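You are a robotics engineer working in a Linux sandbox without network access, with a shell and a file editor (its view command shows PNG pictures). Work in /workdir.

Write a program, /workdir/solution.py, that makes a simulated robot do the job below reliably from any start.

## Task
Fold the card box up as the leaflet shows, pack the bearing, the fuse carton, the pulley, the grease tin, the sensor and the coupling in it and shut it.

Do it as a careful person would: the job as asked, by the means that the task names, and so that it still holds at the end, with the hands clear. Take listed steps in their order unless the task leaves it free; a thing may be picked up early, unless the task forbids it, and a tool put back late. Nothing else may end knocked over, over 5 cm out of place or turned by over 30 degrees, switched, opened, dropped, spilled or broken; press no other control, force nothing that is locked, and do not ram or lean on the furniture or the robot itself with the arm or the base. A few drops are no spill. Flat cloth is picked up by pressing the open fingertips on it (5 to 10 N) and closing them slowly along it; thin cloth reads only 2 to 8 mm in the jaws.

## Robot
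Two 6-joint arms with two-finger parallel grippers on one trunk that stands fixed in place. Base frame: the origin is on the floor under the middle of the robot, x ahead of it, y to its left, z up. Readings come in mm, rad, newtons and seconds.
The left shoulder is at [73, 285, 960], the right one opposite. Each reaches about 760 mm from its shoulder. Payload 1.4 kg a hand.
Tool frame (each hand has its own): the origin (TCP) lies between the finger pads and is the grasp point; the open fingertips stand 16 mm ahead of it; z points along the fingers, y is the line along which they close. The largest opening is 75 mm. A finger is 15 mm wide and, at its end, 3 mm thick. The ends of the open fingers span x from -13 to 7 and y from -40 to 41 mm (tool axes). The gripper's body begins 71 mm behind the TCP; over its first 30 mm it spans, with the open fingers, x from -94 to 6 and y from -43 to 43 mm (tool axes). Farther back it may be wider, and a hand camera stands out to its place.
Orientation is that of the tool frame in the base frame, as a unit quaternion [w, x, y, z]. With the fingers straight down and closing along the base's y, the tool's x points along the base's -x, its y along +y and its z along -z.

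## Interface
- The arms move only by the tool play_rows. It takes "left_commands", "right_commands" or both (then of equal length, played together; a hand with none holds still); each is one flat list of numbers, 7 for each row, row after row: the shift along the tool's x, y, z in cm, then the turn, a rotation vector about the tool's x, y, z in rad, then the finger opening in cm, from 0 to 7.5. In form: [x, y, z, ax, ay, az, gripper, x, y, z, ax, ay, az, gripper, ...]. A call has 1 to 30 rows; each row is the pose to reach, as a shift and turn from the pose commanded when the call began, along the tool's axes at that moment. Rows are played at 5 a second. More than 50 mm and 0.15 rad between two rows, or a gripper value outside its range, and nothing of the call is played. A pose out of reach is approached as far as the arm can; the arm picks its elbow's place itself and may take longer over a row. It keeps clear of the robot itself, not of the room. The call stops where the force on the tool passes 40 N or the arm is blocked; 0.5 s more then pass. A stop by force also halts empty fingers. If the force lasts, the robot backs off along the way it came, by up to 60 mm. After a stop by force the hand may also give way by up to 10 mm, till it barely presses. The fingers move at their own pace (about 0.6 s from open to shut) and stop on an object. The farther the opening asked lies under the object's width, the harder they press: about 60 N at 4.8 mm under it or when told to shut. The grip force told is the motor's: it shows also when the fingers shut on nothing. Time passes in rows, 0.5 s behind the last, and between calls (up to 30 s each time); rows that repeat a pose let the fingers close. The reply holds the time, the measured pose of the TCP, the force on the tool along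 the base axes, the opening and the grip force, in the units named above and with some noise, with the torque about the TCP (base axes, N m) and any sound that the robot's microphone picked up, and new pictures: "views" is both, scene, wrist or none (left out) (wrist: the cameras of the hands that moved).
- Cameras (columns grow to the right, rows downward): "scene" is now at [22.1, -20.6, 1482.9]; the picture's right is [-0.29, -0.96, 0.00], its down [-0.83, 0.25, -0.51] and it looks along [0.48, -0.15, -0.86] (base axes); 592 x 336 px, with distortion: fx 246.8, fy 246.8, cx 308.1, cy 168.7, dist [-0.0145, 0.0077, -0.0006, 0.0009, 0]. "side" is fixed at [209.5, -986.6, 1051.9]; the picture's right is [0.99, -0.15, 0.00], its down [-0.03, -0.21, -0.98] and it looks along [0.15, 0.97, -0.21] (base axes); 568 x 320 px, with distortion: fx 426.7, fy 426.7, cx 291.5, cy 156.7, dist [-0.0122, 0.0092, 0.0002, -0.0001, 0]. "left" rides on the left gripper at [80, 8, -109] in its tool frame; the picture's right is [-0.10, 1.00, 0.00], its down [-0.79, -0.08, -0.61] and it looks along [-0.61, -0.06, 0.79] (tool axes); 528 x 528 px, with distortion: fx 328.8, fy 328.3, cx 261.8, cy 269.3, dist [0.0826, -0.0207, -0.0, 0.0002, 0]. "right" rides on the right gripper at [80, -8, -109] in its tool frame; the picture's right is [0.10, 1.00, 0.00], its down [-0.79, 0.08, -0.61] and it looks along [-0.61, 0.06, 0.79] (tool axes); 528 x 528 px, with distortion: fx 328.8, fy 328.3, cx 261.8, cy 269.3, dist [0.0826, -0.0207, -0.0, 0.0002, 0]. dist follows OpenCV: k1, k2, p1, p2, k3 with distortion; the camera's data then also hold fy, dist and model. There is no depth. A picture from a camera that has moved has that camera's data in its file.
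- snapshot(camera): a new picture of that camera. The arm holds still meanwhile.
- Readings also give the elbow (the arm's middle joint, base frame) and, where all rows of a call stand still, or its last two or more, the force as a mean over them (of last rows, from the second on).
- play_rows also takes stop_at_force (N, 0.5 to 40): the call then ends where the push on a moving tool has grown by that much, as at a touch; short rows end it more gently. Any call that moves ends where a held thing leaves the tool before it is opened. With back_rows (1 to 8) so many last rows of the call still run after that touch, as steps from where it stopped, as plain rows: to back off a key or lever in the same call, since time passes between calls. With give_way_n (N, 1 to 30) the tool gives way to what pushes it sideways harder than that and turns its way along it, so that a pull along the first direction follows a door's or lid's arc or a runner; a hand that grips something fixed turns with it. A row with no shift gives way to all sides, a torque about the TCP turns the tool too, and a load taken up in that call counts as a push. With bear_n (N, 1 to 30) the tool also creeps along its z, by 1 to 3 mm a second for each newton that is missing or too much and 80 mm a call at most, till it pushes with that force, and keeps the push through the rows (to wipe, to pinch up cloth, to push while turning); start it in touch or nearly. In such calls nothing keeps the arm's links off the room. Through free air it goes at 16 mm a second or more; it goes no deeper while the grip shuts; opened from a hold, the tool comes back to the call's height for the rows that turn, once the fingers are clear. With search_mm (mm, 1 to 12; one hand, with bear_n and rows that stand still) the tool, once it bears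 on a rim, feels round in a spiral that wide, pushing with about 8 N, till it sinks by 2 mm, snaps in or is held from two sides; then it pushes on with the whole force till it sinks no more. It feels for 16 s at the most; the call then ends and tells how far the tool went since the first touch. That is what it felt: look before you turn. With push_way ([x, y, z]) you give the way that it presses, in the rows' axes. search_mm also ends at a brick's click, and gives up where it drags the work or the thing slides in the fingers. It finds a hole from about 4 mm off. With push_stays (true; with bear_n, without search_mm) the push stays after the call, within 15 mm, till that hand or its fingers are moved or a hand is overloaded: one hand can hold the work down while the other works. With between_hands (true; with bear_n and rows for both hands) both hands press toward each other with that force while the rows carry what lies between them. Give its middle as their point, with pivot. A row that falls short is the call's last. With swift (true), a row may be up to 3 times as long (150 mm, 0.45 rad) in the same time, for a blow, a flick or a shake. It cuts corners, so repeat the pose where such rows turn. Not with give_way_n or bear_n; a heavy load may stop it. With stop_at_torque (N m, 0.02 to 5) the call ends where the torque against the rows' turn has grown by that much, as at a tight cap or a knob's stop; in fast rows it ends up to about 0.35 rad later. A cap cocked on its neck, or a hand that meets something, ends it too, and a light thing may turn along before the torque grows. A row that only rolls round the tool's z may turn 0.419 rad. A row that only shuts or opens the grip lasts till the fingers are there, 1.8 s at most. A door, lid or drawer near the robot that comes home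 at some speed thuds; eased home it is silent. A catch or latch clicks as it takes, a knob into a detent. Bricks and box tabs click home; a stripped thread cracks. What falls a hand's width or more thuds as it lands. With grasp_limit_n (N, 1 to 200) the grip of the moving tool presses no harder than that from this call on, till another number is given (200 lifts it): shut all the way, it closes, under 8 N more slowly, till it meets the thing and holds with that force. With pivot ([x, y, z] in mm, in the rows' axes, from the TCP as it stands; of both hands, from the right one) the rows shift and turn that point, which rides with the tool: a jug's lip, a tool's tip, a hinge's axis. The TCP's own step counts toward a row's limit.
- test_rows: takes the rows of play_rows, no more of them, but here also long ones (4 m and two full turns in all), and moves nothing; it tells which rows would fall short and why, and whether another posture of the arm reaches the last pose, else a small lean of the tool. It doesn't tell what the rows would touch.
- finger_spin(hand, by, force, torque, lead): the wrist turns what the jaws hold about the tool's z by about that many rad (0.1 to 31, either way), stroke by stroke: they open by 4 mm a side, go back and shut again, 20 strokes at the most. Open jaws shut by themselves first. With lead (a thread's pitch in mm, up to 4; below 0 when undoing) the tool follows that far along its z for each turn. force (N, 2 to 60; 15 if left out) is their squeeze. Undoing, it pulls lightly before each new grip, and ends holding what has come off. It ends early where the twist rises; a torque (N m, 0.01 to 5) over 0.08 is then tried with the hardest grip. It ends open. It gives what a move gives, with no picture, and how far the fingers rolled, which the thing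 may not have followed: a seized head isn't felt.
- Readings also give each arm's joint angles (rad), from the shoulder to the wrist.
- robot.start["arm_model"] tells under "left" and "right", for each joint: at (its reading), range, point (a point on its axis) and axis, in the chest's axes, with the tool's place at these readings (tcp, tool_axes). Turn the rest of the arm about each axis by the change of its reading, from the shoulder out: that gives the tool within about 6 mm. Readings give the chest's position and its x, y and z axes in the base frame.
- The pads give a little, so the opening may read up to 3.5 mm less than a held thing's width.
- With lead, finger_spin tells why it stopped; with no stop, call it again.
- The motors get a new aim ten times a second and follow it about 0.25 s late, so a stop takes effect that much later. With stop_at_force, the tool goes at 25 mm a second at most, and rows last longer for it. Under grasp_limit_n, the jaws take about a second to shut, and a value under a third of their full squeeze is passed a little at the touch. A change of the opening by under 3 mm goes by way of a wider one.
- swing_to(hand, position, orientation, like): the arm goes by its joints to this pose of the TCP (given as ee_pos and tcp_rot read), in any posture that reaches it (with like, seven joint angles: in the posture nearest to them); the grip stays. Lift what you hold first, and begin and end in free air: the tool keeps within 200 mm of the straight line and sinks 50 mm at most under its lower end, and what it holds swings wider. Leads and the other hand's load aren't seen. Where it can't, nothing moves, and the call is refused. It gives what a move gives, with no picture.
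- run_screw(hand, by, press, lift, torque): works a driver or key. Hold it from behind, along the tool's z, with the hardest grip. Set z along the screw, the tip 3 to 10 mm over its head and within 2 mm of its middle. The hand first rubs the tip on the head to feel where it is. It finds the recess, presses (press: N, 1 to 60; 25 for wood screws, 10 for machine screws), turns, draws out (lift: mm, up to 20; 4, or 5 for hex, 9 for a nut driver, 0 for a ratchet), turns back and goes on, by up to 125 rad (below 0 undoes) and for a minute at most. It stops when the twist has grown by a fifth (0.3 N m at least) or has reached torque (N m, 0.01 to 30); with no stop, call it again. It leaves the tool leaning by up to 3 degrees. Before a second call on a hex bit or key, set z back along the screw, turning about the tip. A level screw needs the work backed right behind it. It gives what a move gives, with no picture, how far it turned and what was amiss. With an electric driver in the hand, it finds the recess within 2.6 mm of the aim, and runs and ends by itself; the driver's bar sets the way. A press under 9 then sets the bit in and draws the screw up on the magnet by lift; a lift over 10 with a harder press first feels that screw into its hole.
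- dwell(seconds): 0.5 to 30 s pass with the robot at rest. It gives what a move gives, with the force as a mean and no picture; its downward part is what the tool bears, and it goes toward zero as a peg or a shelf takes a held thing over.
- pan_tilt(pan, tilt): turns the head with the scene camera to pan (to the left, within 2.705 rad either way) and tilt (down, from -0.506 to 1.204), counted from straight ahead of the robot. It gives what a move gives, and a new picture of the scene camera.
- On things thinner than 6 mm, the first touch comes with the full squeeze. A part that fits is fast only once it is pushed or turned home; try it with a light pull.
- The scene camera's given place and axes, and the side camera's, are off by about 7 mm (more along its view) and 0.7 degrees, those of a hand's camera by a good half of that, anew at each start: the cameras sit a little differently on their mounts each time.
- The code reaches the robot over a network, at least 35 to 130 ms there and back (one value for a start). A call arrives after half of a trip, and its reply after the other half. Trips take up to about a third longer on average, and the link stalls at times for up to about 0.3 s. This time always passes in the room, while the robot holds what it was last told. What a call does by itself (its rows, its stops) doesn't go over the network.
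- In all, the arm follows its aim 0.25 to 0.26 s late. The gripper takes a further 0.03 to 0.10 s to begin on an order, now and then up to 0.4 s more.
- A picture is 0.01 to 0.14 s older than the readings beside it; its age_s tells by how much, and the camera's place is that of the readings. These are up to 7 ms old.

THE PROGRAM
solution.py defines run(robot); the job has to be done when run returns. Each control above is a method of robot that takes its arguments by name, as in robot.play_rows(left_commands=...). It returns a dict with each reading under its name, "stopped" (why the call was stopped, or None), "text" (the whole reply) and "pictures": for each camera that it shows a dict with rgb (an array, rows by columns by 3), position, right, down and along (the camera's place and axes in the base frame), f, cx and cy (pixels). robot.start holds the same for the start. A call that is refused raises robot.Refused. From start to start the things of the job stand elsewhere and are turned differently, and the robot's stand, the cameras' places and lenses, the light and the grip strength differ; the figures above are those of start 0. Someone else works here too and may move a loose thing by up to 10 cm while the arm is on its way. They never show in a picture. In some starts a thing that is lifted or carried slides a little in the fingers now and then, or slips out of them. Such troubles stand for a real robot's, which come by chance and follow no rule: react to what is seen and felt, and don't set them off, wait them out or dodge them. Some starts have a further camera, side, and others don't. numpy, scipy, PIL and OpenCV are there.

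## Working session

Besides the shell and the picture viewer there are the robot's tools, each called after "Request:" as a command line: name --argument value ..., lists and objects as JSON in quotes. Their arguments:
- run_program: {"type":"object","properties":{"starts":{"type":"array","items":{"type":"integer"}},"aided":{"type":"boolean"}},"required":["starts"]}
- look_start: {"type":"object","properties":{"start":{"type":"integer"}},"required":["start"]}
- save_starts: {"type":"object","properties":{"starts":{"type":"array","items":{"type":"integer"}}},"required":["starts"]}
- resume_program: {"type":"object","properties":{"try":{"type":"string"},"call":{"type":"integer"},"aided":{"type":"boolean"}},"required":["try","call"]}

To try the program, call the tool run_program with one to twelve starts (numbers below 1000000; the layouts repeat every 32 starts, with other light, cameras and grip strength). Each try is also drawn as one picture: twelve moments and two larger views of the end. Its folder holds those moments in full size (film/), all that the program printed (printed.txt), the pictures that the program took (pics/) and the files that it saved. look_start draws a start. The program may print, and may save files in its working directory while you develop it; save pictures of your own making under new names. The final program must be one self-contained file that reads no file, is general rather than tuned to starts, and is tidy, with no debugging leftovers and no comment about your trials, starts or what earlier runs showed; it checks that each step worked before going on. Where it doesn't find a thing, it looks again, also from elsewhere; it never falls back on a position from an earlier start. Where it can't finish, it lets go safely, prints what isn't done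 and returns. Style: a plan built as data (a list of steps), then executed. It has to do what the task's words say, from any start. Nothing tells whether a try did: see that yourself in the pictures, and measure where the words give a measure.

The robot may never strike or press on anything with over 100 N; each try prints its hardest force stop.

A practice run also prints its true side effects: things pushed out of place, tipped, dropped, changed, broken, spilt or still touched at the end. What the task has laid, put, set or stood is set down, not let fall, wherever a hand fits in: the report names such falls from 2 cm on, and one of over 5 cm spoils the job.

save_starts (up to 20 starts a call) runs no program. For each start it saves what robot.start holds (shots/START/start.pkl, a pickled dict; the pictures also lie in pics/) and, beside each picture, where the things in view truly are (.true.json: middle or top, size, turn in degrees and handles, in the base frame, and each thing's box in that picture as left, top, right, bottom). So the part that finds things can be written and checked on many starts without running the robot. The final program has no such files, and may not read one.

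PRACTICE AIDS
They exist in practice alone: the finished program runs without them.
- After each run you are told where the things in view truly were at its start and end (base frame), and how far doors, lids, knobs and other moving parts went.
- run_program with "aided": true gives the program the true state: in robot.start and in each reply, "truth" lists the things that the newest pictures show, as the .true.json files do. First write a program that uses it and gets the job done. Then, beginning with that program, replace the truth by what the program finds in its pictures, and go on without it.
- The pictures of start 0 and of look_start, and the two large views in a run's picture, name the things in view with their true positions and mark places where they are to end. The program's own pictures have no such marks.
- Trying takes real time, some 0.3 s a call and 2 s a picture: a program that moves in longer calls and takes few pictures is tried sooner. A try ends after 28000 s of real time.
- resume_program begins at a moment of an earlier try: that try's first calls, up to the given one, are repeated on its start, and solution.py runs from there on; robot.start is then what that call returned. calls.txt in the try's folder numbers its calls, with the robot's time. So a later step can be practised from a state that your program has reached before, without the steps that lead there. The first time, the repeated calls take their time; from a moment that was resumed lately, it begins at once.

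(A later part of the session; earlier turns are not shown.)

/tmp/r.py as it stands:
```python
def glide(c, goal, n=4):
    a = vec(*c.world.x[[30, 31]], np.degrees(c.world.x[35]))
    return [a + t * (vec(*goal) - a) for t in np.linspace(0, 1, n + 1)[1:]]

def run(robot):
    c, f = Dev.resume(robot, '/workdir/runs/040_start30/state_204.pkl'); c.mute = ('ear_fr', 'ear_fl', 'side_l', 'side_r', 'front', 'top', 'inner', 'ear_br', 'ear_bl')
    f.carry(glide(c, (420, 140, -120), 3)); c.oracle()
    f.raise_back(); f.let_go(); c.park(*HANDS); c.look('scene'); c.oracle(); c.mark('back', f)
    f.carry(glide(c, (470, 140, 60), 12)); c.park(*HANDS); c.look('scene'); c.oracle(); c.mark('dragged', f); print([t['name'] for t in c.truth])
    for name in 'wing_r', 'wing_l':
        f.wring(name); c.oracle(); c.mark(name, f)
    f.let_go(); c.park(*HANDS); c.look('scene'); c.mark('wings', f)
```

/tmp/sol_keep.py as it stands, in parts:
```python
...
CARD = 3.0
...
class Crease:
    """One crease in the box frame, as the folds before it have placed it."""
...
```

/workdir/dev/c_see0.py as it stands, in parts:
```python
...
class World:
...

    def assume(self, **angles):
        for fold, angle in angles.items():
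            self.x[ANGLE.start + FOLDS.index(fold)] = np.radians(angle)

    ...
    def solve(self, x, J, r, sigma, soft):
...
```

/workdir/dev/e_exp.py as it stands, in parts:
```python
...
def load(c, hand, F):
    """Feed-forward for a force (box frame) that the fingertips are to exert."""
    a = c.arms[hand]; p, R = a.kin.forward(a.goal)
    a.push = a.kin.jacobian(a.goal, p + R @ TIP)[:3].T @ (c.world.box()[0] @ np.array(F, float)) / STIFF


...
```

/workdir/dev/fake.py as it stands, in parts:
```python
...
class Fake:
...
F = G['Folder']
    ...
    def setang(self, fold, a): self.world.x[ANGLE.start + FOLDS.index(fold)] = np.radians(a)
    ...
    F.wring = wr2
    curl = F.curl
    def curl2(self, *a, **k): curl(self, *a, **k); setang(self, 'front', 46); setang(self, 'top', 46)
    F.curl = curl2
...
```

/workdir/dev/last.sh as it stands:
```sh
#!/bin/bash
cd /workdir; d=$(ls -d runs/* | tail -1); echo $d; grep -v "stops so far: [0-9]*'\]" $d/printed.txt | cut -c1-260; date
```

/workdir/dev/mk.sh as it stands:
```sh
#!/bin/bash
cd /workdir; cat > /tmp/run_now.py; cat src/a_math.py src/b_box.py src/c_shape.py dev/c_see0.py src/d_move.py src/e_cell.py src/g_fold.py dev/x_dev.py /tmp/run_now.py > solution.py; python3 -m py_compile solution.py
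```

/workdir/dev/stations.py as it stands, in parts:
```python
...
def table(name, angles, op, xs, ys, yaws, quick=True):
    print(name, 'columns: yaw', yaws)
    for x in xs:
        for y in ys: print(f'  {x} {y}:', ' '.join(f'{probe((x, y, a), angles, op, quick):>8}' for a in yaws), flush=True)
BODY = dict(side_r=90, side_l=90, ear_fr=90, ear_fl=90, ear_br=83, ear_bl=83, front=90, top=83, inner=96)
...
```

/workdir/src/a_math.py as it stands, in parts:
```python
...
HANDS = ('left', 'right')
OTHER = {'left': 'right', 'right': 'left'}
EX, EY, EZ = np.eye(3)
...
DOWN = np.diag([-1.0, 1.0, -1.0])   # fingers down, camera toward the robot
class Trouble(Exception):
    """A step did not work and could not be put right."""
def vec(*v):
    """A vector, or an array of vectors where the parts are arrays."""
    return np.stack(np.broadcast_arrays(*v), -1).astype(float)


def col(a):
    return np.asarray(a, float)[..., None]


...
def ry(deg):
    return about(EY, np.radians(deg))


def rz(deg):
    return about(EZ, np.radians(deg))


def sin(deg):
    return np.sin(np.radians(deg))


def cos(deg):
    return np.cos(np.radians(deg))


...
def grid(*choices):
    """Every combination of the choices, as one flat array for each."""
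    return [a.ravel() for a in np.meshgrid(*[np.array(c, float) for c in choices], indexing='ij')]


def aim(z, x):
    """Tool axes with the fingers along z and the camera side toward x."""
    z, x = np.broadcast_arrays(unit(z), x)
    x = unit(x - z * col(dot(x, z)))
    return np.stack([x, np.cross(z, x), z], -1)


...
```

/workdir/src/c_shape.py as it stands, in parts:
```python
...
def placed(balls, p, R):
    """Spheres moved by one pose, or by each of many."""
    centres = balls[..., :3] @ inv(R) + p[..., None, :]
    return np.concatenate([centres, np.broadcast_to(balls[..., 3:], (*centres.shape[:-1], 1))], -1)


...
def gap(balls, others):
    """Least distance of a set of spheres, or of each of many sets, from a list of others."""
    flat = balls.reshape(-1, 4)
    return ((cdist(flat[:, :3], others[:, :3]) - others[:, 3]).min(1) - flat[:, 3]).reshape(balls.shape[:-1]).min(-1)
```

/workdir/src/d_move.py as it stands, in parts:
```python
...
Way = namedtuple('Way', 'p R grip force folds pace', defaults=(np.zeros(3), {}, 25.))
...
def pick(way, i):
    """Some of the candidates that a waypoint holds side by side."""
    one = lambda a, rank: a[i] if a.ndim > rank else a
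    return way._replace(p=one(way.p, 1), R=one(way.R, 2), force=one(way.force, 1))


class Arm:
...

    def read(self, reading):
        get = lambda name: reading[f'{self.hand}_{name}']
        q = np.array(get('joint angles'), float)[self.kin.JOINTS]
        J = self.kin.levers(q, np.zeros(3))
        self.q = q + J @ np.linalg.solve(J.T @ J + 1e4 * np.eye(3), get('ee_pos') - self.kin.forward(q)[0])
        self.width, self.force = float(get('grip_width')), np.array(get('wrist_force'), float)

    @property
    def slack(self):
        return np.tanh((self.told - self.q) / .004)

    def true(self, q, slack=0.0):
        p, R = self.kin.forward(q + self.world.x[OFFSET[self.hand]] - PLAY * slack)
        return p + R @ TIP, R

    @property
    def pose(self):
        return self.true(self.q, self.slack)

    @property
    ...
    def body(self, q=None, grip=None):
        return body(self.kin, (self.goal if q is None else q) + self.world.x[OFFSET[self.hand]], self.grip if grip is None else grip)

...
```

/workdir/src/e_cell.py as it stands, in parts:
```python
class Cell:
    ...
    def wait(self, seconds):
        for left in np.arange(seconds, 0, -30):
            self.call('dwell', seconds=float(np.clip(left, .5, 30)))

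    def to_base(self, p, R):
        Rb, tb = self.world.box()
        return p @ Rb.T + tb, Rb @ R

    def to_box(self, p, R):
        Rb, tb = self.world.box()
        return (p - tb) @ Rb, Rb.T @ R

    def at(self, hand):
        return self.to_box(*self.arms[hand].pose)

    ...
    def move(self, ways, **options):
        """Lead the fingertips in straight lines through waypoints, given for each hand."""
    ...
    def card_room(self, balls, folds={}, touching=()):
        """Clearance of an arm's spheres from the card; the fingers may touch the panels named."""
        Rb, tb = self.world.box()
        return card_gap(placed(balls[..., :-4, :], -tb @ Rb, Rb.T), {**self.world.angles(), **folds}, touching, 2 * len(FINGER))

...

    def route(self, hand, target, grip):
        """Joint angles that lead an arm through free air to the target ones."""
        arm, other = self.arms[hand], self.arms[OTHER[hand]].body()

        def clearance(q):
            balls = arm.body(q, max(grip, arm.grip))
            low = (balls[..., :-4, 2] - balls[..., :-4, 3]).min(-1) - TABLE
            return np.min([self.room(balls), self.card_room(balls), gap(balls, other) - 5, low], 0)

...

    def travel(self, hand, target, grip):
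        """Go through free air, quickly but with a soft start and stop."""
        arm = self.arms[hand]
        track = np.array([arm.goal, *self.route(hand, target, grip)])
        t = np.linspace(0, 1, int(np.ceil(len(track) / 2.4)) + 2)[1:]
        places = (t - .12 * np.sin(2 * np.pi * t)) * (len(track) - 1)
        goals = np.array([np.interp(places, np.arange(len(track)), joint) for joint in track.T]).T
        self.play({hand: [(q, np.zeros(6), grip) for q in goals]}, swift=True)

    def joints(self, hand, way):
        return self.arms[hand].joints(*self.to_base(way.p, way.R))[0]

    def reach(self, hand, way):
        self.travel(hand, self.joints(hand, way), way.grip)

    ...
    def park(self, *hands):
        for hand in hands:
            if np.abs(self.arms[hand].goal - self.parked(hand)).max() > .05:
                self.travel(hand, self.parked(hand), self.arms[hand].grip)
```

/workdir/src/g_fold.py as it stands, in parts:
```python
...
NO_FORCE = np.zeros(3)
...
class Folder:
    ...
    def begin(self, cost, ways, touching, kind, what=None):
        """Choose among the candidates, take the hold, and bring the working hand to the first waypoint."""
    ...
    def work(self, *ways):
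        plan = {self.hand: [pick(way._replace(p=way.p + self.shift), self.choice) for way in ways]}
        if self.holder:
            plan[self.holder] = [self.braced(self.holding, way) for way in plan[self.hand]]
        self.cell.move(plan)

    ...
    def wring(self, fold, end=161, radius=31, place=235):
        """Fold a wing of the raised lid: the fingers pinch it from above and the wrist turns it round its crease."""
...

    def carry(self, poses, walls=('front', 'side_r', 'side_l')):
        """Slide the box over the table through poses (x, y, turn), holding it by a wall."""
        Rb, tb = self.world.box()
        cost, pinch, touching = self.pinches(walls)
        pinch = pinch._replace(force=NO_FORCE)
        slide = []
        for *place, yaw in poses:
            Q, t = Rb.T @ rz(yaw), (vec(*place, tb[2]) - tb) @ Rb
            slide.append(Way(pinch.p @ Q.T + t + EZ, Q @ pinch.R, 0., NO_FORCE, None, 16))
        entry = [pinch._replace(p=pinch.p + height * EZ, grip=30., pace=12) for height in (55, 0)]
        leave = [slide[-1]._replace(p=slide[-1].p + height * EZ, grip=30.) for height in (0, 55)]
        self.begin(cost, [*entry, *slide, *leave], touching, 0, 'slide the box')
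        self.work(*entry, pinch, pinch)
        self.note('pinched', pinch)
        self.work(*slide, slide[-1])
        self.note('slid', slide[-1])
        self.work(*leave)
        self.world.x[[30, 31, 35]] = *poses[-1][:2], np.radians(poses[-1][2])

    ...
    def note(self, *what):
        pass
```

Request:
resume_program --try "040_start30" --call 204 --aided true

```text
start 30: the program crashed; ended at 850 s after 32 calls; force stops 0; side effects: spares is still touched; picture: runs/047_start30/film.png
truly, at the start (base frame, mm): card box middle [422.0, 59.0, 741.0], turned -92.0 degrees; bearing middle [550.0, -186.0, 752.0], turned 177.0 degrees; card box inside top [424.0, 59.0, 743.0], turned -92.0 degrees; fuse carton middle [461.0, -174.0, 753.0], turned 168.0 degrees; pulley middle [539.0, -265.0, 754.0], turned 172.0 degrees; grease tin middle [450.0, -253.0, 753.0], turned -176.0 degrees; sensor middle [524.0, -344.0, 753.0], turned 175.0 degrees; coupling middle [439.0, -332.0, 755.0], turned 172.0 degrees; card box inner wall middle [265.0, 65.0, 741.0], turned to 0.0 degrees (shut 90.0, open 0.0); card box wall top middle [293.0, 64.0, 741.0], turned to -0.0 degrees (shut 90.0, open 0.0); card box front wall middle [321.0, 63.0, 741.0], turned to -0.0 degrees (shut 90.0, open 0.0); card box right front ear middle [316.0, -53.0, 741.0], turned to -0.0 degrees (shut 90.0, open 0.0); card box right side middle [418.0, -57.0, 741.0], turned to 0.0 degrees (shut 90.0, open 0.0); card box left front ear middle [323.0, 179.0, 741.0], turned to -0.0 degrees (shut 90.0, open 0.0); spares tray middle [495.0, -259.0, 746.0], turned 172.0 degrees; card box left side middle [426.0, 176.0, 741.0], turned to 0.0 degrees (shut 90.0, open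 0.0)
truly, at the end (base frame, mm): card box middle [475.0, 153.0, 741.0], turned 61.0 degrees; bearing middle [550.0, -186.0, 752.0], turned 177.0 degrees; card box inside top [474.0, 154.0, 743.0], turned 61.0 degrees; fuse carton middle [461.0, -174.0, 753.0], turned 168.0 degrees; pulley middle [539.0, -265.0, 754.0], turned 172.0 degrees; grease tin middle [450.0, -253.0, 753.0], turned -176.0 degrees; sensor middle [524.0, -344.0, 753.0], turned 175.0 degrees; coupling middle [439.0, -332.0, 755.0], turned 172.0 degrees; card box left side middle [431.0, 73.0, 766.0], turned to 89.5 degrees (shut 90.0, open 0.0); card box left back ear middle [378.0, 134.0, 766.0], turned to 85.1 degrees (shut 90.0, open 0.0); card box inner wall middle [536.0, 119.0, 767.0], turned to 96.7 degrees (shut 90.0, open 0.0); card box front wall middle [542.0, 116.0, 766.0], turned to 89.5 degrees (shut 90.0, open 0.0); card box wall top middle [540.0, 118.0, 791.0], turned to 82.4 degrees (shut 90.0, open 0.0); card box back wall middle [391.0, 200.0, 756.0], turned to 36.8 degrees (shut 90.0, open 0.0); card box lid flap middle [260.0, 273.0, 868.0], turned to -1.3 degrees (shut 90.0, open 0.0); card box right back ear middle [440.0, 246.0, 766.0], turned to 85.1 degrees (shut 90.0, open 0.0)
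truly, parts that move: card box inner wall turns from 90 (shut) to 0 (open) degrees: 0 at the start, 0 to 96.7 on the way, 96.7 at the end; card box wall top turns from 90 (shut) to 0 (open) degrees: -0 at the start, -0 to 83.5 on the way, 82.4 at the end; card box front wall turns from 90 (shut) to 0 (open) degrees: -0 at the start, -0 to 90.5 on the way, 89.5 at the end; card box right front ear turns from 90 (shut) to 0 (open) degrees: -0 at the start, -0 to -0 on the way, -0 at the end; card box right side turns from 90 (shut) to 0 (open) degrees: 0 at the start, 0 to 90.3 on the way, 89.5 at the end; card box left front ear turns from 90 (shut) to 0 (open) degrees: -0 at the start, -0 to -0 on the way, -0 at the end; card box left side turns from 90 (shut) to 0 (open) degrees: 0 at the start, 0 to 90.6 on the way, 89.5 at the end; card box left back ear turns from 90 (shut) to 0 (open) degrees: 82.9 at the start, 82.8 to 85.9 on the way, 85.1 at the end
ng right at [ 98.5 137.7 113.6] err [-2.5  3.2  5.1] felt [-1.4 -2.8  0.2] w 2.2 {lid: 5, wing_r: 30} box [421, 155, 743] -116 1
 216 risen right at [ 98.2  69.3 128.7] err [-2.8 -3.9  5.5] felt [-3.4 -3.1 -2.2] w 2.2 {lid: -2, wing_r: 30} box [422, 155, 742] -115 0
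MARK 221 back t 798.4 {} box [421, 155, 741] -116 0
> slide the box: left cost 0.25 p [ 17 -67  32] z [ 25   7 -97] x [-93 -24 -26] 0.1s
 223 pinched left at [  2.8 -75.   28.3] err [ 2.8 -1.7 -3.2] felt [-0.2 -0.3  3.1] w 8.9 {back: 41} box [419, 156, 742] -116 0
 225 slid left at [-19.5 124.7  32.5] err [-0.3 -0.3 -0.1] felt [ 0.2 -0.6  2.5] w 8.9 {back: 40} box [475, 154, 743] 62 1
MARK 228 dragged t 818.9 {back: 40, wing_r: 15} box [475, 154, 741] 62 0
['card box', 'bearing', 'card box inside', 'fuse carton', 'pulley', 'grease tin', 'sensor', 'coupling', 'card box lid flap', 'card box right lid wing', 'card box lid', 'card box left lid wing', 'card box right back ear', 'card box back wall', 'spares tray', 'card box left back ear']
> fold the wing_r: left cost 0.47 p [106 183 121] z [-28 -45 -85] x [-52  81 -26] hold [-18   0   5] [ 40  -9 -91] [-89  20 -41] -16 0.8s
 232 pinched left at [118.6 192.  109.2] err [ 1.5 -0.6 -0.8] felt [-0.3 -0.1 -0.2] w 1.9 {back: 41, wing_r: 18} box [475, 154, 741] 62 0
 233 wringing left at [ 88.9 177.3 127.4] err [ 0.7 -2.5  1.6] felt [ 0.1  0.2 -0.6] w 1.9 {back: 39, wing_r: 88} box [475, 154, 741] 62 0
 235 wrung left at [ 56.6 193.2 107.9] err [-2.   0.3 -1.6] felt [-2.1  2.   3.8] w 1.9 {lid: 3, tuck: -10, wing_r: 158} box [475, 153, 741] 61 0
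MARK 236 wing_r t 849.9 {back: 37} box [475, 153, 741] 61 0
left {'ik1': 3, 'room0': 9} ok 0 holds False
right {'ik0': 12} ok 0 holds False
Traceback (most recent call last):
  File "solution.py", line 1426, in run
    f.wring(name); c.oracle(); c.mark(name, f)
    ~~~~~~~^^^^^^
  File "solution.py", line 1261, in wring
    self.begin(abs(tilt - 20) / 30 + ahead / 100, [*entry, *arc, *leave], [fold, 'lid', 'tuck'], 16, f'fold the {fold}')
    ~~~~~~~~~~^^^^^^^^^^^^^^^^^^^^^^^^^^^^^^^^^^^^^^^^^^^^^^^^^^^^^^^^^^^^^^^^^^^^^^^^^^^^^^^^^^^^^^^^^^^^^^^^^^^^^^^^^^
  File "solution.py", line 985, in begin
    raise Trouble(f'no way to {what} from here')
<run_path>.Trouble: no way to fold the wing_l from here
```

```bash
cd /workdir; dev/last.sh | cut -c1-200 | head -18
```

```text
runs/047_start30
> slide the box: left cost 0.00 p [-32 -74  32] z [   0    1 -100] x [-99  16   0] 0.1s
 206 pinched left at [ -0.4 -75.7  31.1] err [-0.4 -2.3 -0.4] felt [ 0.1 -0.1  0.8] w 8.9 {} box [430, 89, 742] -90 0
 207 slid left at [-97.  -73.2  31.2] err [-1.4 -2.4 -1.4] felt [0.1 0.2 0.2] w 8.9 {} box [423, 151, 743] -117 0
> raise the back wall: right cost 0.00 p [101 192  59] z [-84 -14 -53] x [ 22 -97  -9] hold [  0 -73  31] [   0    1 -100] [100   0   0] -5 0.2s
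 213 pinched right at [101.2 190.9  63.5] err [ 0.2  1.1 -3.4] felt [ 0.2 -0.4 -0.4] w 2.2 {lid: 3, wing_r: 30} box [418, 157, 758] -116 12
 214 rising right at [ 98.5 137.7 113.6] err [-2.5  3.2  5.1] felt [-1.4 -2.8  0.2] w 2.2 {lid: 5, wing_r: 30} box [421, 155, 743] -116 1
 216 risen right at [ 98.2  69.3 128.7] err [-2.8 -3.9  5.5] felt [-3.4 -3.1 -2.2] w 2.2 {lid: -2, wing_r: 30} box [422, 155, 742] -115 0
MARK 221 back t 798.4 {} box [421, 155, 741] -116 0
> slide the box: left cost 0.25 p [ 17 -67  32] z [ 25   7 -97] x [-93 -24 -26] 0.1s
 223 pinched left at [  2.8 -75.   28.3] err [ 2.8 -1.7 -3.2] felt [-0.2 -0.3  3.1] w 8.9 {back: 41} box [419, 156, 742] -116 0
 225 slid left at [-19.5 124.7  32.5] err [-0.3 -0.3 -0.1] felt [ 0.2 -0.6  2.5] w 8.9 {back: 40} box [475, 154, 743] 62 1
MARK 228 dragged t 818.9 {back: 40, wing_r: 15} box [475, 154, 741] 62 0
['card box', 'bearing', 'card box inside', 'fuse carton', 'pulley', 'grease tin', 'sensor', 'coupling', 'card box lid flap', 'card box right lid wing', 'card box lid', 'card box left lid wing', 'card 
> fold the wing_r: left cost 0.47 p [106 183 121] z [-28 -45 -85] x [-52  81 -26] hold [-18   0   5] [ 40  -9 -91] [-89  20 -41] -16 0.8s
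 232 pinched left at [118.6 192.  109.2] err [ 1.5 -0.6 -0.8] felt [-0.3 -0.1 -0.2] w 1.9 {back: 41, wing_r: 18} box [475, 154, 741] 62 0
 233 wringing left at [ 88.9 177.3 127.4] err [ 0.7 -2.5  1.6] felt [ 0.1  0.2 -0.6] w 1.9 {back: 39, wing_r: 88} box [475, 154, 741] 62 0
 235 wrung left at [ 56.6 193.2 107.9] err [-2.   0.3 -1.6] felt [-2.1  2.   3.8] w 1.9 {lid: 3, tuck: -10, wing_r: 158} box [475, 153, 741] 61 0
```

```bash
cd /workdir; cat > /tmp/s.py <<'E'
exec(open('/workdir/dev/stations.py').read())
for up in dict(BODY, back=38), dict(BODY, back=46, lid=22):
  for w in 'wing_r', 'wing_l':
    table(w, up, lambda f: f.wring(w), (420, 470, 520), (130, 190), (15, 30, 45, 60, 75, 90, 105, 120, 135, 150, 165, 180))
E
time python3 /tmp/s.py
```

```text
wing_r columns: yaw (15, 30, 45, 60, 75, 90, 105, 120, 135, 150, 165, 180)
  420 130:        -        -        -        -        -        -        -        -        -        -        -   R0.6/5
  420 190:        -        -        -        -        -        -        -        -        -        -        -   R0.6/8
  470 130:        -        -   L0.7/9   L1.1/3   L0.6/3        -        -        -        -        -   R0.6/6   R0.6/5
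  470 190:        -        -   L1.3/1   L1.6/1   L0.9/3        -        -        -        -        -   R0.5/6   R0.5/8
  520 130:        -        -   L0.4/8  L0.5/12   L0.4/9   L0.7/4   L1.0/2        -   R0.5/4   R0.4/9  R0.4/12   R1.0/2
  520 190:        -        -   L1.3/2  L0.6/12   L0.6/9   L0.4/4   L1.0/2        -   R0.5/4   R0.4/9  R0.3/12   R0.9/4
wing_l columns: yaw (15, 30, 45, 60, 75, 90, 105, 120, 135, 150, 165, 180)
  420 130:        -        -        -        -        -        -        -        -  R0.3/12  R0.3/12   R0.5/9        -
  420 190:        -        -        -        -        -        -        -        -  R0.3/12  R0.3/12   R0.4/9        -
  470 130:        -        -        -        -        -        -   R0.7/3  R0.3/10  R0.3/12  R0.3/12   R0.8/6        -
  470 190:        -        -        -        -        -        -   R0.7/4  R0.3/10  R0.3/12  R0.3/12   R0.8/6        -
  520 130:        -   L0.8/4   L0.7/3        -   L0.8/2   L0.4/5   R0.4/9  R0.3/12  R0.3/12  R0.3/10   R1.7/3        -
  520 190:        -   L1.2/1   L1.0/2        -   L0.8/2   L0.7/4  R0.3/13  R0.3/12  R0.3/12   R0.4/9   R1.5/3        -
wing_r columns: yaw (15, 30, 45, 60, 75, 90, 105, 120, 135, 150, 165, 180)
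  420 130:        -        -   L0.7/9  L0.4/12  L0.4/12  L0.4/12  L0.4/12   L0.8/6   R0.8/4   R0.8/6   R0.7/8   R0.7/6
  420 190:        -        -   L1.3/3  L0.5/12  L0.4/12  L0.4/12  L0.4/12   L0.5/7   R1.2/2   R0.9/5   R0.8/6   R0.9/6
  470 130:        -        -   L0.7/6  L0.4/12  L0.4/12  L0.4/12  L0.4/12   L0.8/4   R0.9/6   R0.7/6   R0.7/6   R1.1/2
  470 190:        -        -   L1.3/3   L0.5/9  L0.4/12  L0.4/12  L0.4/12  L0.5/10        -   R1.0/3   R0.9/3   R1.3/3
  520 130:        -        -   L1.1/3   L0.5/9  L0.4/12  L0.4/12  L0.4/12   L0.9/5   R1.0/3   R0.9/3   R0.9/3        -
  520 190:        -        -        -   L0.7/7  L0.4/12  L0.4/12  L0.4/12  L0.4/11        -        -        -        -
wing_l columns: yaw (15, 30, 45, 60, 75, 90, 105, 120, 135, 150, 165, 180)
  420 130:   L0.6/5   L0.6/6   L0.6/6   L0.5/9  L0.4/12   L0.8/9   R0.7/9   R0.6/9   R0.7/6   R0.8/6        -        -
  420 190:   L1.4/1   L0.6/5   L0.6/6   L0.5/9  L0.4/12   L0.6/9   R1.0/6   R0.8/6   R0.9/6   R1.0/3        -        -
  470 130:   L0.8/4  L0.4/12  L0.4/12  L0.4/12  L0.4/12   L0.8/8   R0.7/6   R0.7/6   R0.8/6   R1.3/3        -        -
  470 190:        -  L0.5/10  L0.4/12  L0.4/12  L0.4/12   L0.5/9   R1.0/6   R0.9/3   R1.1/3        -        -        -
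  520 130:   L1.1/1  L0.4/12  L0.4/12  L0.4/12   L0.5/9   L0.8/9   R0.9/3   R0.9/3   R1.1/3        -        -        -
  520 190:        -   L0.6/7  L0.4/12  L0.4/12  L0.4/12   L0.6/9   L1.6/3        -        -        -        -        -
real	0m6.983s
user	0m6.869s
sys	0m0.092s
```

```bash
cd /workdir; python3 - <<'E'
import json, glob, numpy as np
for s in range(32):
    T={}
    for f in glob.glob(f'shots/{s}/**/*.true.json', recursive=True):
        d=json.load(open(f)); d=d if isinstance(d,list) else d.get('things',d)
        for t in d: T[t['name']]=t
    if s==0: print(T['bearing'], T.get('spares tray'), T.get('card box leaflet'))
    n=['bearing','fuse carton','pulley','grease tin','sensor','coupling']
    tr=T.get('spares tray'); lf=T.get('card box leaflet'); b=T.get('card box')
    r=lambda t: t and ([int(v) for v in t['centre'][:2]], int(t['yaw']))
    print(s, 'box',r(b),'tray',r(tr),'leaf',r(lf),[int(np.hypot(T[k]['centre'][0]-60,T[k]['centre'][1]+300)) if k in T else 0 for k in n])
E
```

```text
{'name': 'bearing', 'centre': [481.0, -221.0, 752.0], 'size': [42.0, 42.0, 16.0], 'yaw': -176.0, 'tilt': 0, 'foot_top_z': [744.0, 760.0], 'box': [88, 292, 115, 314]} None None
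0 box ([368, 74], -23) tray None leaf None [428, 340, 420, 330, 422, 338]
1 box ([307, 73], -76) tray ([403, -271], 83) leaf None [417, 432, 338, 355, 258, 281]
2 box ([349, 152], -64) tray ([398, -188], -92) leaf None [303, 266, 373, 342, 445, 420]
3 box ([377, 257], -95) tray ([539, -157], 177) leaf None [572, 492, 542, 457, 518, 434]
4 box ([292, 209], -93) tray None leaf None [460, 416, 528, 490, 598, 565]
5 box ([449, 126], -83) tray None leaf None [636, 566, 591, 515, 550, 473]
6 box ([456, 82], -58) tray ([490, -263], -130) leaf None [416, 344, 464, 401, 518, 464]
7 box ([281, 185], -93) tray ([491, -206], -170) leaf None [495, 407, 486, 396, 485, 401]
8 box ([371, 305], -108) tray None leaf None [522, 431, 533, 445, 551, 472]
9 box ([392, 70], -114) tray ([409, -335], -153) leaf None [357, 273, 389, 314, 431, 367]
10 box ([406, 299], -120) tray None leaf None [379, 469, 393, 480, 424, 503]
11 box ([377, 146], -114) tray ([425, -181], -106) leaf None [352, 292, 411, 361, 473, 433]
12 box ([390, 109], -87) tray None leaf None [471, 422, 537, 494, 604, 568]
13 box ([387, 190], -108) tray None leaf None [509, 516, 429, 437, 349, 359]
14 box ([403, 52], -73) tray None leaf None [604, 657, 538, 597, 479, 542]
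15 box ([307, 58], -91) tray ([354, -215], -102) leaf None [267, 214, 329, 287, 396, 364]
16 box ([341, 71], -79) tray None leaf None [345, 435, 355, 443, 385, 465]
17 box ([461, 240], -78) tray None leaf None [672, 676, 592, 596, 512, 517]
18 box ([415, 20], 25) tray ([389, -367], -124) leaf None [287, 245, 355, 321, 426, 399]
19 box ([334, 281], -94) tray ([413, -112], 113) leaf None [479, 485, 398, 406, 318, 328]
20 box ([413, 164], -97) tray None leaf None [682, 695, 602, 617, 522, 540]
21 box ([318, 272], 41) tray ([426, -182], 40) leaf None [385, 460, 343, 426, 321, 405]
22 box ([414, 91], -117) tray None leaf None [543, 537, 464, 457, 385, 377]
23 box ([336, -28], -91) tray None leaf None [350, 433, 322, 411, 319, 404]
24 box ([433, 96], -75) tray ([529, -245], -1) leaf None [423, 513, 427, 516, 450, 533]
25 box ([427, 244], -104) tray ([416, -120], 31) leaf None [368, 455, 353, 444, 361, 446]
26 box ([399, 119], -96) tray None leaf None [501, 412, 520, 435, 547, 472]
27 box ([395, 205], -90) tray ([364, -199], 40) leaf None [321, 395, 279, 362, 259, 344]
28 box ([348, 103], 36) tray None leaf None [371, 289, 407, 335, 452, 390]
29 box ([396, 257], -90) tray None leaf None [400, 325, 445, 378, 495, 439]
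30 box ([422, 59], -92) tray ([495, -259], 172) leaf None [503, 420, 480, 392, 466, 380]
31 box ([316, 230], -113) tray ([409, -144], -51) leaf None [294, 322, 373, 395, 453, 471]
```

```bash
cd /workdir; cat > src/h_pack.py <<'E'


# ---------------------------------------------------------------------------------------------
# Packing
# ---------------------------------------------------------------------------------------------
Part = namedtuple('Part', 'length width height slot')
PARTS = {
    'bearing': Part(42, 42, 16, (-52, 37)),
    'fuse carton': Part(52, 34, 18, (-48, -22)),
    'pulley': Part(38, 38, 20, (0, 42)),
    'grease tin': Part(44, 44, 19, (52, 36)),
    'sensor': Part(52, 28, 18, (48, -24)),
    'coupling': Part(30, 30, 22, (0, -20)),
}
GRASP_HEIGHT = 5.   # of the fingertips over what the part stands on


def part_balls(name):
    """A part as spheres, about the middle of its foot."""
    length, width, height, _ = PARTS[name]
    if length == width:
        around = np.arange(0, 360, 30)
        return np.vstack([vec(0, 0, height / 2, height / 2), vec(*(length - height) / 2 * np.array([cos(around), sin(around)]), height / 2, height / 2)])
    x, y = grid(np.linspace(-1, 1, 4) * (length - height * .8) / 2, np.linspace(-1, 1, 3) * (width - height * .8) / 2)
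    return vec(x, y, height / 2, height / 2)


class Packer:
    def __init__(self, cell):
        self.cell, self.world = cell, cell.world
        self.lying = {}     # name: (foot, turn) in the base frame, of the parts outside the box
        self.packed = {}    # the same in the box frame, of those inside

    def others(self, name):
        """Spheres of all the other parts, in the base frame."""
        poses = {**self.lying, **{n: (self.cell.to_base(p, rz(0))[0], yaw + self.world.pose[2]) for n, (p, yaw) in self.packed.items()}}
        return np.vstack([[0, 0, -1e4, 1], *(placed(part_balls(n), p, rz(yaw)) for n, (p, yaw) in poses.items() if n != name)])

    def best(self, hand, name, foot, yaw, cost, grasp, play):
        """The roomiest of many poses of a part (base frame) for a hand with this grasp: cost, index and waypoint."""
        cell, arm, (side, tilt), others = self.cell, self.cell.arms[hand], grasp, self.others(name)
        R = rz(yaw + side) @ DOWN @ ry(tilt)
        way = Way(*cell.to_box(foot + (GRASP_HEIGHT + 5 * abs(sin(tilt))) * EZ, R), PARTS[name][side % 180 == 0] + play, pace=14)
        q, _, strain = cell.solve(hand, [way, way._replace(p=way.p + 30 * EZ), way._replace(p=way.p + 65 * EZ)])
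        good = np.flatnonzero(np.isfinite(strain))
        if not len(good):
            return np.inf, None, None
        balls, part = arm.body(q[:, good], way.grip), placed(part_balls(name), foot[good], rz(yaw[good]))
        room = np.min([gap(balls[0], others), gap(part, others), cell.room(balls).min(0), cell.card_room(balls, {}, ['base']).min(0)], 0)
        total = np.where(room > -2, cost[good] + strain[good] + np.square(np.maximum(10 - room, 0) / 6), np.inf)
        return total.min(), good[total.argmin()], pick(way, good[total.argmin()])

    def plan(self, name, feet, yaws, cost):
        """The best hand and grasp to take a part from where it lies to one of many poses."""
        foot, yaw = self.lying[name]
        round_ = PARTS[name].length == PARTS[name].width
        turns = yaw + np.arange(0, 360, 10 if round_ else 360)
        best = (np.inf,)
        for tilt, hand, side in product((0, 10, -10, 20, 28, 35, 42), HANDS[::-1], (0,) if round_ else (0, 180, 90, 270)):
            price = abs(tilt) / 40 + (side % 180) / 120
            if price < best[0]:
                first, j, take = self.best(hand, name, foot + 0 * col(turns), turns, 0 * turns, (side, tilt), 18)
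                if price + first < best[0]:
                    second, i, put = self.best(hand, name, feet, yaws, cost, (side, tilt), 7)
                    best = min(best, (price + first + second, hand, take, put, i), key=lambda plan: plan[0])
        return best

    def pack(self, name):
        x, y, yaw = grid((0, -5, 5), (0, -6, 6), range(0, 360, 15))
        feet, cost = vec(*PARTS[name].slot, CARD) + vec(x, y, 0), np.hypot(x, y) / 20
        if PARTS[name].length != PARTS[name].width:
            cost += abs(sin(yaw))
        plan = self.plan(name, self.cell.to_base(feet, rz(0))[0], yaw + self.world.pose[2], cost)
        if not np.isfinite(plan[0]):
            raise Trouble(f'no way to pack the {name}')
        print(name, plan[:2], plan[2].R[:, 2], plan[3].p, plan[3].R[:, 0])
        self.transfer(name, *plan[1:4])
        self.packed[name] = feet[plan[4]], yaw[plan[4]]
        del self.lying[name]

    def transfer(self, name, hand, take, put):
        cell, arm = self.cell, self.cell.arms[hand]
        raised = lambda way, height, grip, pace=14: way._replace(p=way.p + height * EZ, grip=grip, pace=pace)
        cell.park(OTHER[hand])
        cell.reach(hand, raised(take, 45, take.grip))
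        cell.move({hand: [raised(take, 10, take.grip), raised(take, 0, take.grip, 5)]})
        cell.move({hand: [raised(take, 0, 0.)] * 5}, grasp_limit_n=25)
        print(' took', arm.width, cell.at(hand)[0] - take.p)
        cell.move({hand: [raised(take, 8, 0., 5), raised(take, 65, 0.)]})
        cell.travel(hand, cell.joints(hand, raised(put, 65, 0.)), 0., part_balls(name))
        cell.move({hand: [raised(put, 10, 0.), raised(put, -1, 0., 4)]})
        print(' put', arm.width, cell.at(hand)[0] - put.p)
        cell.move({hand: [put, put, raised(put, 25, put.grip, 8), raised(put, 65, put.grip)]}, grasp_limit_n=200)
E
python3 - <<'E'
s = open('/workdir/src/e_cell.py').read()
s = s.replace("def route(self, hand, target, grip):", "def route(self, hand, target, grip, load):")
s = s.replace("""            balls = arm.body(q, max(grip, arm.grip))
""", """            balls = arm.body(q, max(grip, arm.width))
            if load is not None:
                balls = np.concatenate([placed(load, arm.true(q)[0] - 8 * EZ, np.eye(3)), balls], -2)
""")
s = s.replace("def travel(self, hand, target, grip):", "def travel(self, hand, target, grip, load=None):").replace("self.route(hand, target, grip)]", "self.route(hand, target, grip, load)]")
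s = s.replace("len(track) / 2.4", "len(track) / (2.4 if load is None else 1.4)")
open('/workdir/src/e_cell.py', 'w').write(s)
s = open('/workdir/dev/c_see0.py').read()
s = s.replace("    def assume(self", """    @property
    def pose(self):
        return vec(*self.x[[30, 31]], np.degrees(self.x[35]))

    def assume(self""")
open('/workdir/dev/c_see0.py', 'w').write(s)
s = open('/workdir/src/g_fold.py').read()
s = s.replace("    def carry(self", '''    def bend_tuck(self, end=118):
        """Pinch the tuck and turn it forward; the lid is lowered meanwhile, which spares the wrist."""
        angles = self.world.angles()
        place, flip, tilt = grid((0, -20, 20), (1, -1), (0, -15, 15, -30, 30))
        slope = angles['back'] + angles['lid']

        def way(tuck, grip, lowered=0., ahead=0., lift=0., pace=12.):
            folds = {'back': angles['back'] - lowered * .55, 'lid': angles['lid'] - lowered * .45, 'tuck': tuck}
            crease = Crease('tuck', {**angles, **folds})
            R = aim(-crease.way(tuck + ahead), col(flip) * EX) @ ry(tilt)
            return Way(crease.at(tuck, 14 + lift + 5 * abs(sin(tilt)), place), R, grip, NO_FORCE, folds, pace)

        start, lowered, settled = angles['tuck'], max(slope - 28, 0), .59 * end
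        ahead = max(30 - start, 0)
        entry = [way(start, 60., 0, ahead, 70, 15), way(start, 60., 0, ahead)]
        grasp = [way(start + ahead / 2, 25., 0, ahead / 2), way(start + ahead, 0.)]
        arc = [way(start + ahead + t * (end - start - ahead), 0., t * lowered) for t in np.linspace(0, 1, 6)]
        back = [way(settled + 20, 0., lowered / 2), way(settled, 0., -8)]
        leave = [way(settled, 26.), way(settled, 26., 0, 0, 60, 15)]
        self.begin(np.square(tilt / 30) + abs(place) / 100, [*entry, *arc, *back, *leave], ['tuck', 'lid'], 14, 'bend the tuck')
        self.work(*entry, *grasp, grasp[-1])
        self.note('pinched', grasp[-1])
        self.work(*arc)
        self.cell.wait(6)
        self.note('bent', arc[-1])
        self.work(*back, *leave)

    def hem_tuck(self):
        """Straddle the top of the lid, plough the tuck down with the front finger, and squeeze it flat."""
        angles = self.world.angles()
        crease = Crease('tuck', angles)
        place, flip, tilt = grid((0, -20, 20), (1, -1), (0, -12, 12, -24, 24))
        R = aim(-crease.out, col(flip) * EX) @ ry(tilt)

        def way(depth, behind, ahead, push, tuck, grip=None, pace=7.):
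            p = crease.at(0, -depth, place) + (ahead - behind) / 2 * crease.up
            return Way(p, R, ahead + behind if grip is None else grip, -push * crease.out, {'tuck': tuck}, pace)

        start = angles['tuck']
        entry = [way(-65, 16, 26, 0, start, pace=15), way(-22, 16, 26, 0, start)]
        plough = [way(-8, 16, 26, 3, 75), way(2, 16, 26, 7, 95), way(9, 14, 26, 8, 108), way(14, 3, 24, 8, 120), way(26, 3, 22, 6, 140), way(36, 3, 20, 3, 155)]
        squeeze = way(36, 1.5, 4.5, 0, 177, 0.)
        leave = [way(36, 6, 24, 0, 150), way(20, 10, 40, 0, 110), way(-40, 14, 40, 0, 104, pace=15)]
        self.begin(np.square(tilt / 30) + abs(place) / 100, [*entry, *plough, squeeze, *leave], ['tuck', 'lid'], 14, 'flatten the tuck')
        self.work(*entry)
        for w in plough:
            self.work(w)
            self.note('plough', w)
        self.work(squeeze, squeeze, squeeze)
        self.cell.wait(10)
        self.note('squeezed', squeeze)
        self.work(*leave)

    def carry(self''')
open('/workdir/src/g_fold.py', 'w').write(s)
s = open('/workdir/dev/fake.py').read()
s = s.replace("    curl = F.curl\n", "    bt, ht = F.bend_tuck, F.hem_tuck\n    def bt2(self): bt(self); setang(self, 'tuck', 69)\n    def ht2(self): ht(self); setang(self, 'tuck', 104)\n    F.bend_tuck, F.hem_tuck = bt2, ht2\n    curl = F.curl\n")
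open('/workdir/dev/fake.py', 'w').write(s)
E
sed -i 's#src/g_fold.py dev#src/g_fold.py src/h_pack.py dev#' dev/mk.sh; dev/mk.sh < /tmp/r.py; cat > /tmp/s.py <<'E'
exec(open('/workdir/dev/stations.py').read())
for up in dict(BODY, back=38, wing_r=93, wing_l=93), dict(BODY, back=46, lid=22, wing_r=93, wing_l=93):
    table('bend', up, lambda f: f.bend_tuck(), (420, 470, 520), (150,), (-120, -90, -60, -30, 0, 30, 45, 60, 75, 90, 120, 150, 180))
    table('hem', dict(up, tuck=69), lambda f: f.hem_tuck(), (420, 470, 520), (150,), (-120, -90, -60, -30, 0, 30, 45, 60, 75, 90, 120, 150, 180))
E
time python3 /tmp/s.py
```

```text
bend columns: yaw (-120, -90, -60, -30, 0, 30, 45, 60, 75, 90, 120, 150, 180)
  420 150:        -        -        -        -   L0.4/6   L0.5/7   L0.9/3        -        -        -        -   L1.2/2        -
  470 150:        -        -        -        -   L0.5/6   L0.6/6   L1.5/3        -        -        -   L0.4/4   L1.2/3        -
  520 150:        -        -        -        -   L1.0/4   L1.1/5        -        -   R2.0/1        -   L0.6/6   L1.3/3        -
hem columns: yaw (-120, -90, -60, -30, 0, 30, 45, 60, 75, 90, 120, 150, 180)
  420 150:        -        -        -        -   L0.9/3   L0.2/4        -        -        -        -        -   R0.2/6  R0.2/10
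  470 150:        -        -        -        -   L1.0/3  L0.2/10   L0.1/4        -        -        -        -  R0.1/15  R0.2/10
  520 150:        -        -        -        -   L1.4/1  L0.2/10  L0.1/10   L0.3/5        -        -  R0.3/20  R0.1/13   R0.3/8
bend columns: yaw (-120, -90, -60, -30, 0, 30, 45, 60, 75, 90, 120, 150, 180)
  420 150:        -        -   L1.9/1   L0.6/6   L0.6/6        -        -        -        -        -   L1.5/1   L0.4/5   L1.2/3
  470 150:        -        -        -   L1.2/3   L0.9/5        -        -        -        -        -        -   L0.5/6   L1.5/2
  520 150:        -        -        -   L2.0/1   L1.1/3        -        -        -        -        -        -   L1.0/4        -
hem columns: yaw (-120, -90, -60, -30, 0, 30, 45, 60, 75, 90, 120, 150, 180)
  420 150:        -        -        -        -   L0.4/6  L0.2/10  L0.1/10  L0.1/16  L0.1/17  L0.1/15  R0.2/19  R0.2/22   R0.4/8
  470 150:        -        -        -        -   L0.6/6  L0.2/10  L0.1/10  L0.1/16  L0.2/20  L0.1/15  R0.3/23  R0.3/20   R0.5/6
  520 150:        -        -        -        -   L1.0/3   L0.2/9  L0.2/10  L0.2/16  L0.2/20  L0.2/16  R0.3/25  R0.3/18   R1.1/4
real	0m4.419s
user	0m4.293s
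sys	0m0.092s
```

```bash
cd /workdir; ls; ls src dev; wc -l src/*.py dev/*.py; cat dev/mk.sh; cat /tmp/r.py
```

```text
__pycache__
dev
pics
runs
shots
solution.py
src
start0
dev:
an1.py
an2.py
base0.py
c_see0.py
cal1.py
e_exp.py
fake.py
flat.py
grip.py
last.sh
lib.py
mk.sh
mont.py
ortho0.py
ortho1.py
stations.py
t_kin.py
tips.py
x_dev.py

src:
a_math.py
b_box.py
c_shape.py
d_move.py
e_cell.py
g_fold.py
h_pack.py
   162 src/a_math.py
   109 src/b_box.py
    56 src/c_shape.py
    93 src/d_move.py
   175 src/e_cell.py
   579 src/g_fold.py
    93 src/h_pack.py
    11 dev/an1.py
    13 dev/an2.py
    67 dev/base0.py
   195 dev/c_see0.py
    37 dev/cal1.py
   221 dev/e_exp.py
    46 dev/fake.py
    60 dev/flat.py
    19 dev/grip.py
     8 dev/lib.py
    17 dev/mont.py
    20 dev/ortho0.py
    27 dev/ortho1.py
    30 dev/stations.py
    31 dev/t_kin.py
    14 dev/tips.py
   105 dev/x_dev.py
  2188 total
#!/bin/bash
cd /workdir; cat > /tmp/run_now.py; cat src/a_math.py src/b_box.py src/c_shape.py dev/c_see0.py src/d_move.py src/e_cell.py src/g_fold.py src/h_pack.py dev/x_dev.py /tmp/run_now.py > solution.py; python3 -m py_compile solution.py
def glide(c, goal, n=4):
    a = vec(*c.world.x[[30, 31]], np.degrees(c.world.x[35]))
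    return [a + t * (vec(*goal) - a) for t in np.linspace(0, 1, n + 1)[1:]]

def run(robot):
    c, f = Dev.resume(robot, '/workdir/runs/040_start30/state_204.pkl'); c.mute = ('ear_fr', 'ear_fl', 'side_l', 'side_r', 'front', 'top', 'inner', 'ear_br', 'ear_bl')
    f.carry(glide(c, (420, 140, -120), 3)); c.oracle()
    f.raise_back(); f.let_go(); c.park(*HANDS); c.look('scene'); c.oracle(); c.mark('back', f)
    f.carry(glide(c, (470, 140, 60), 12)); c.park(*HANDS); c.look('scene'); c.oracle(); c.mark('dragged', f); print([t['name'] for t in c.truth])
    for name in 'wing_r', 'wing_l':
        f.wring(name); c.oracle(); c.mark(name, f)
    f.let_go(); c.park(*HANDS); c.look('scene'); c.mark('wings', f)
```

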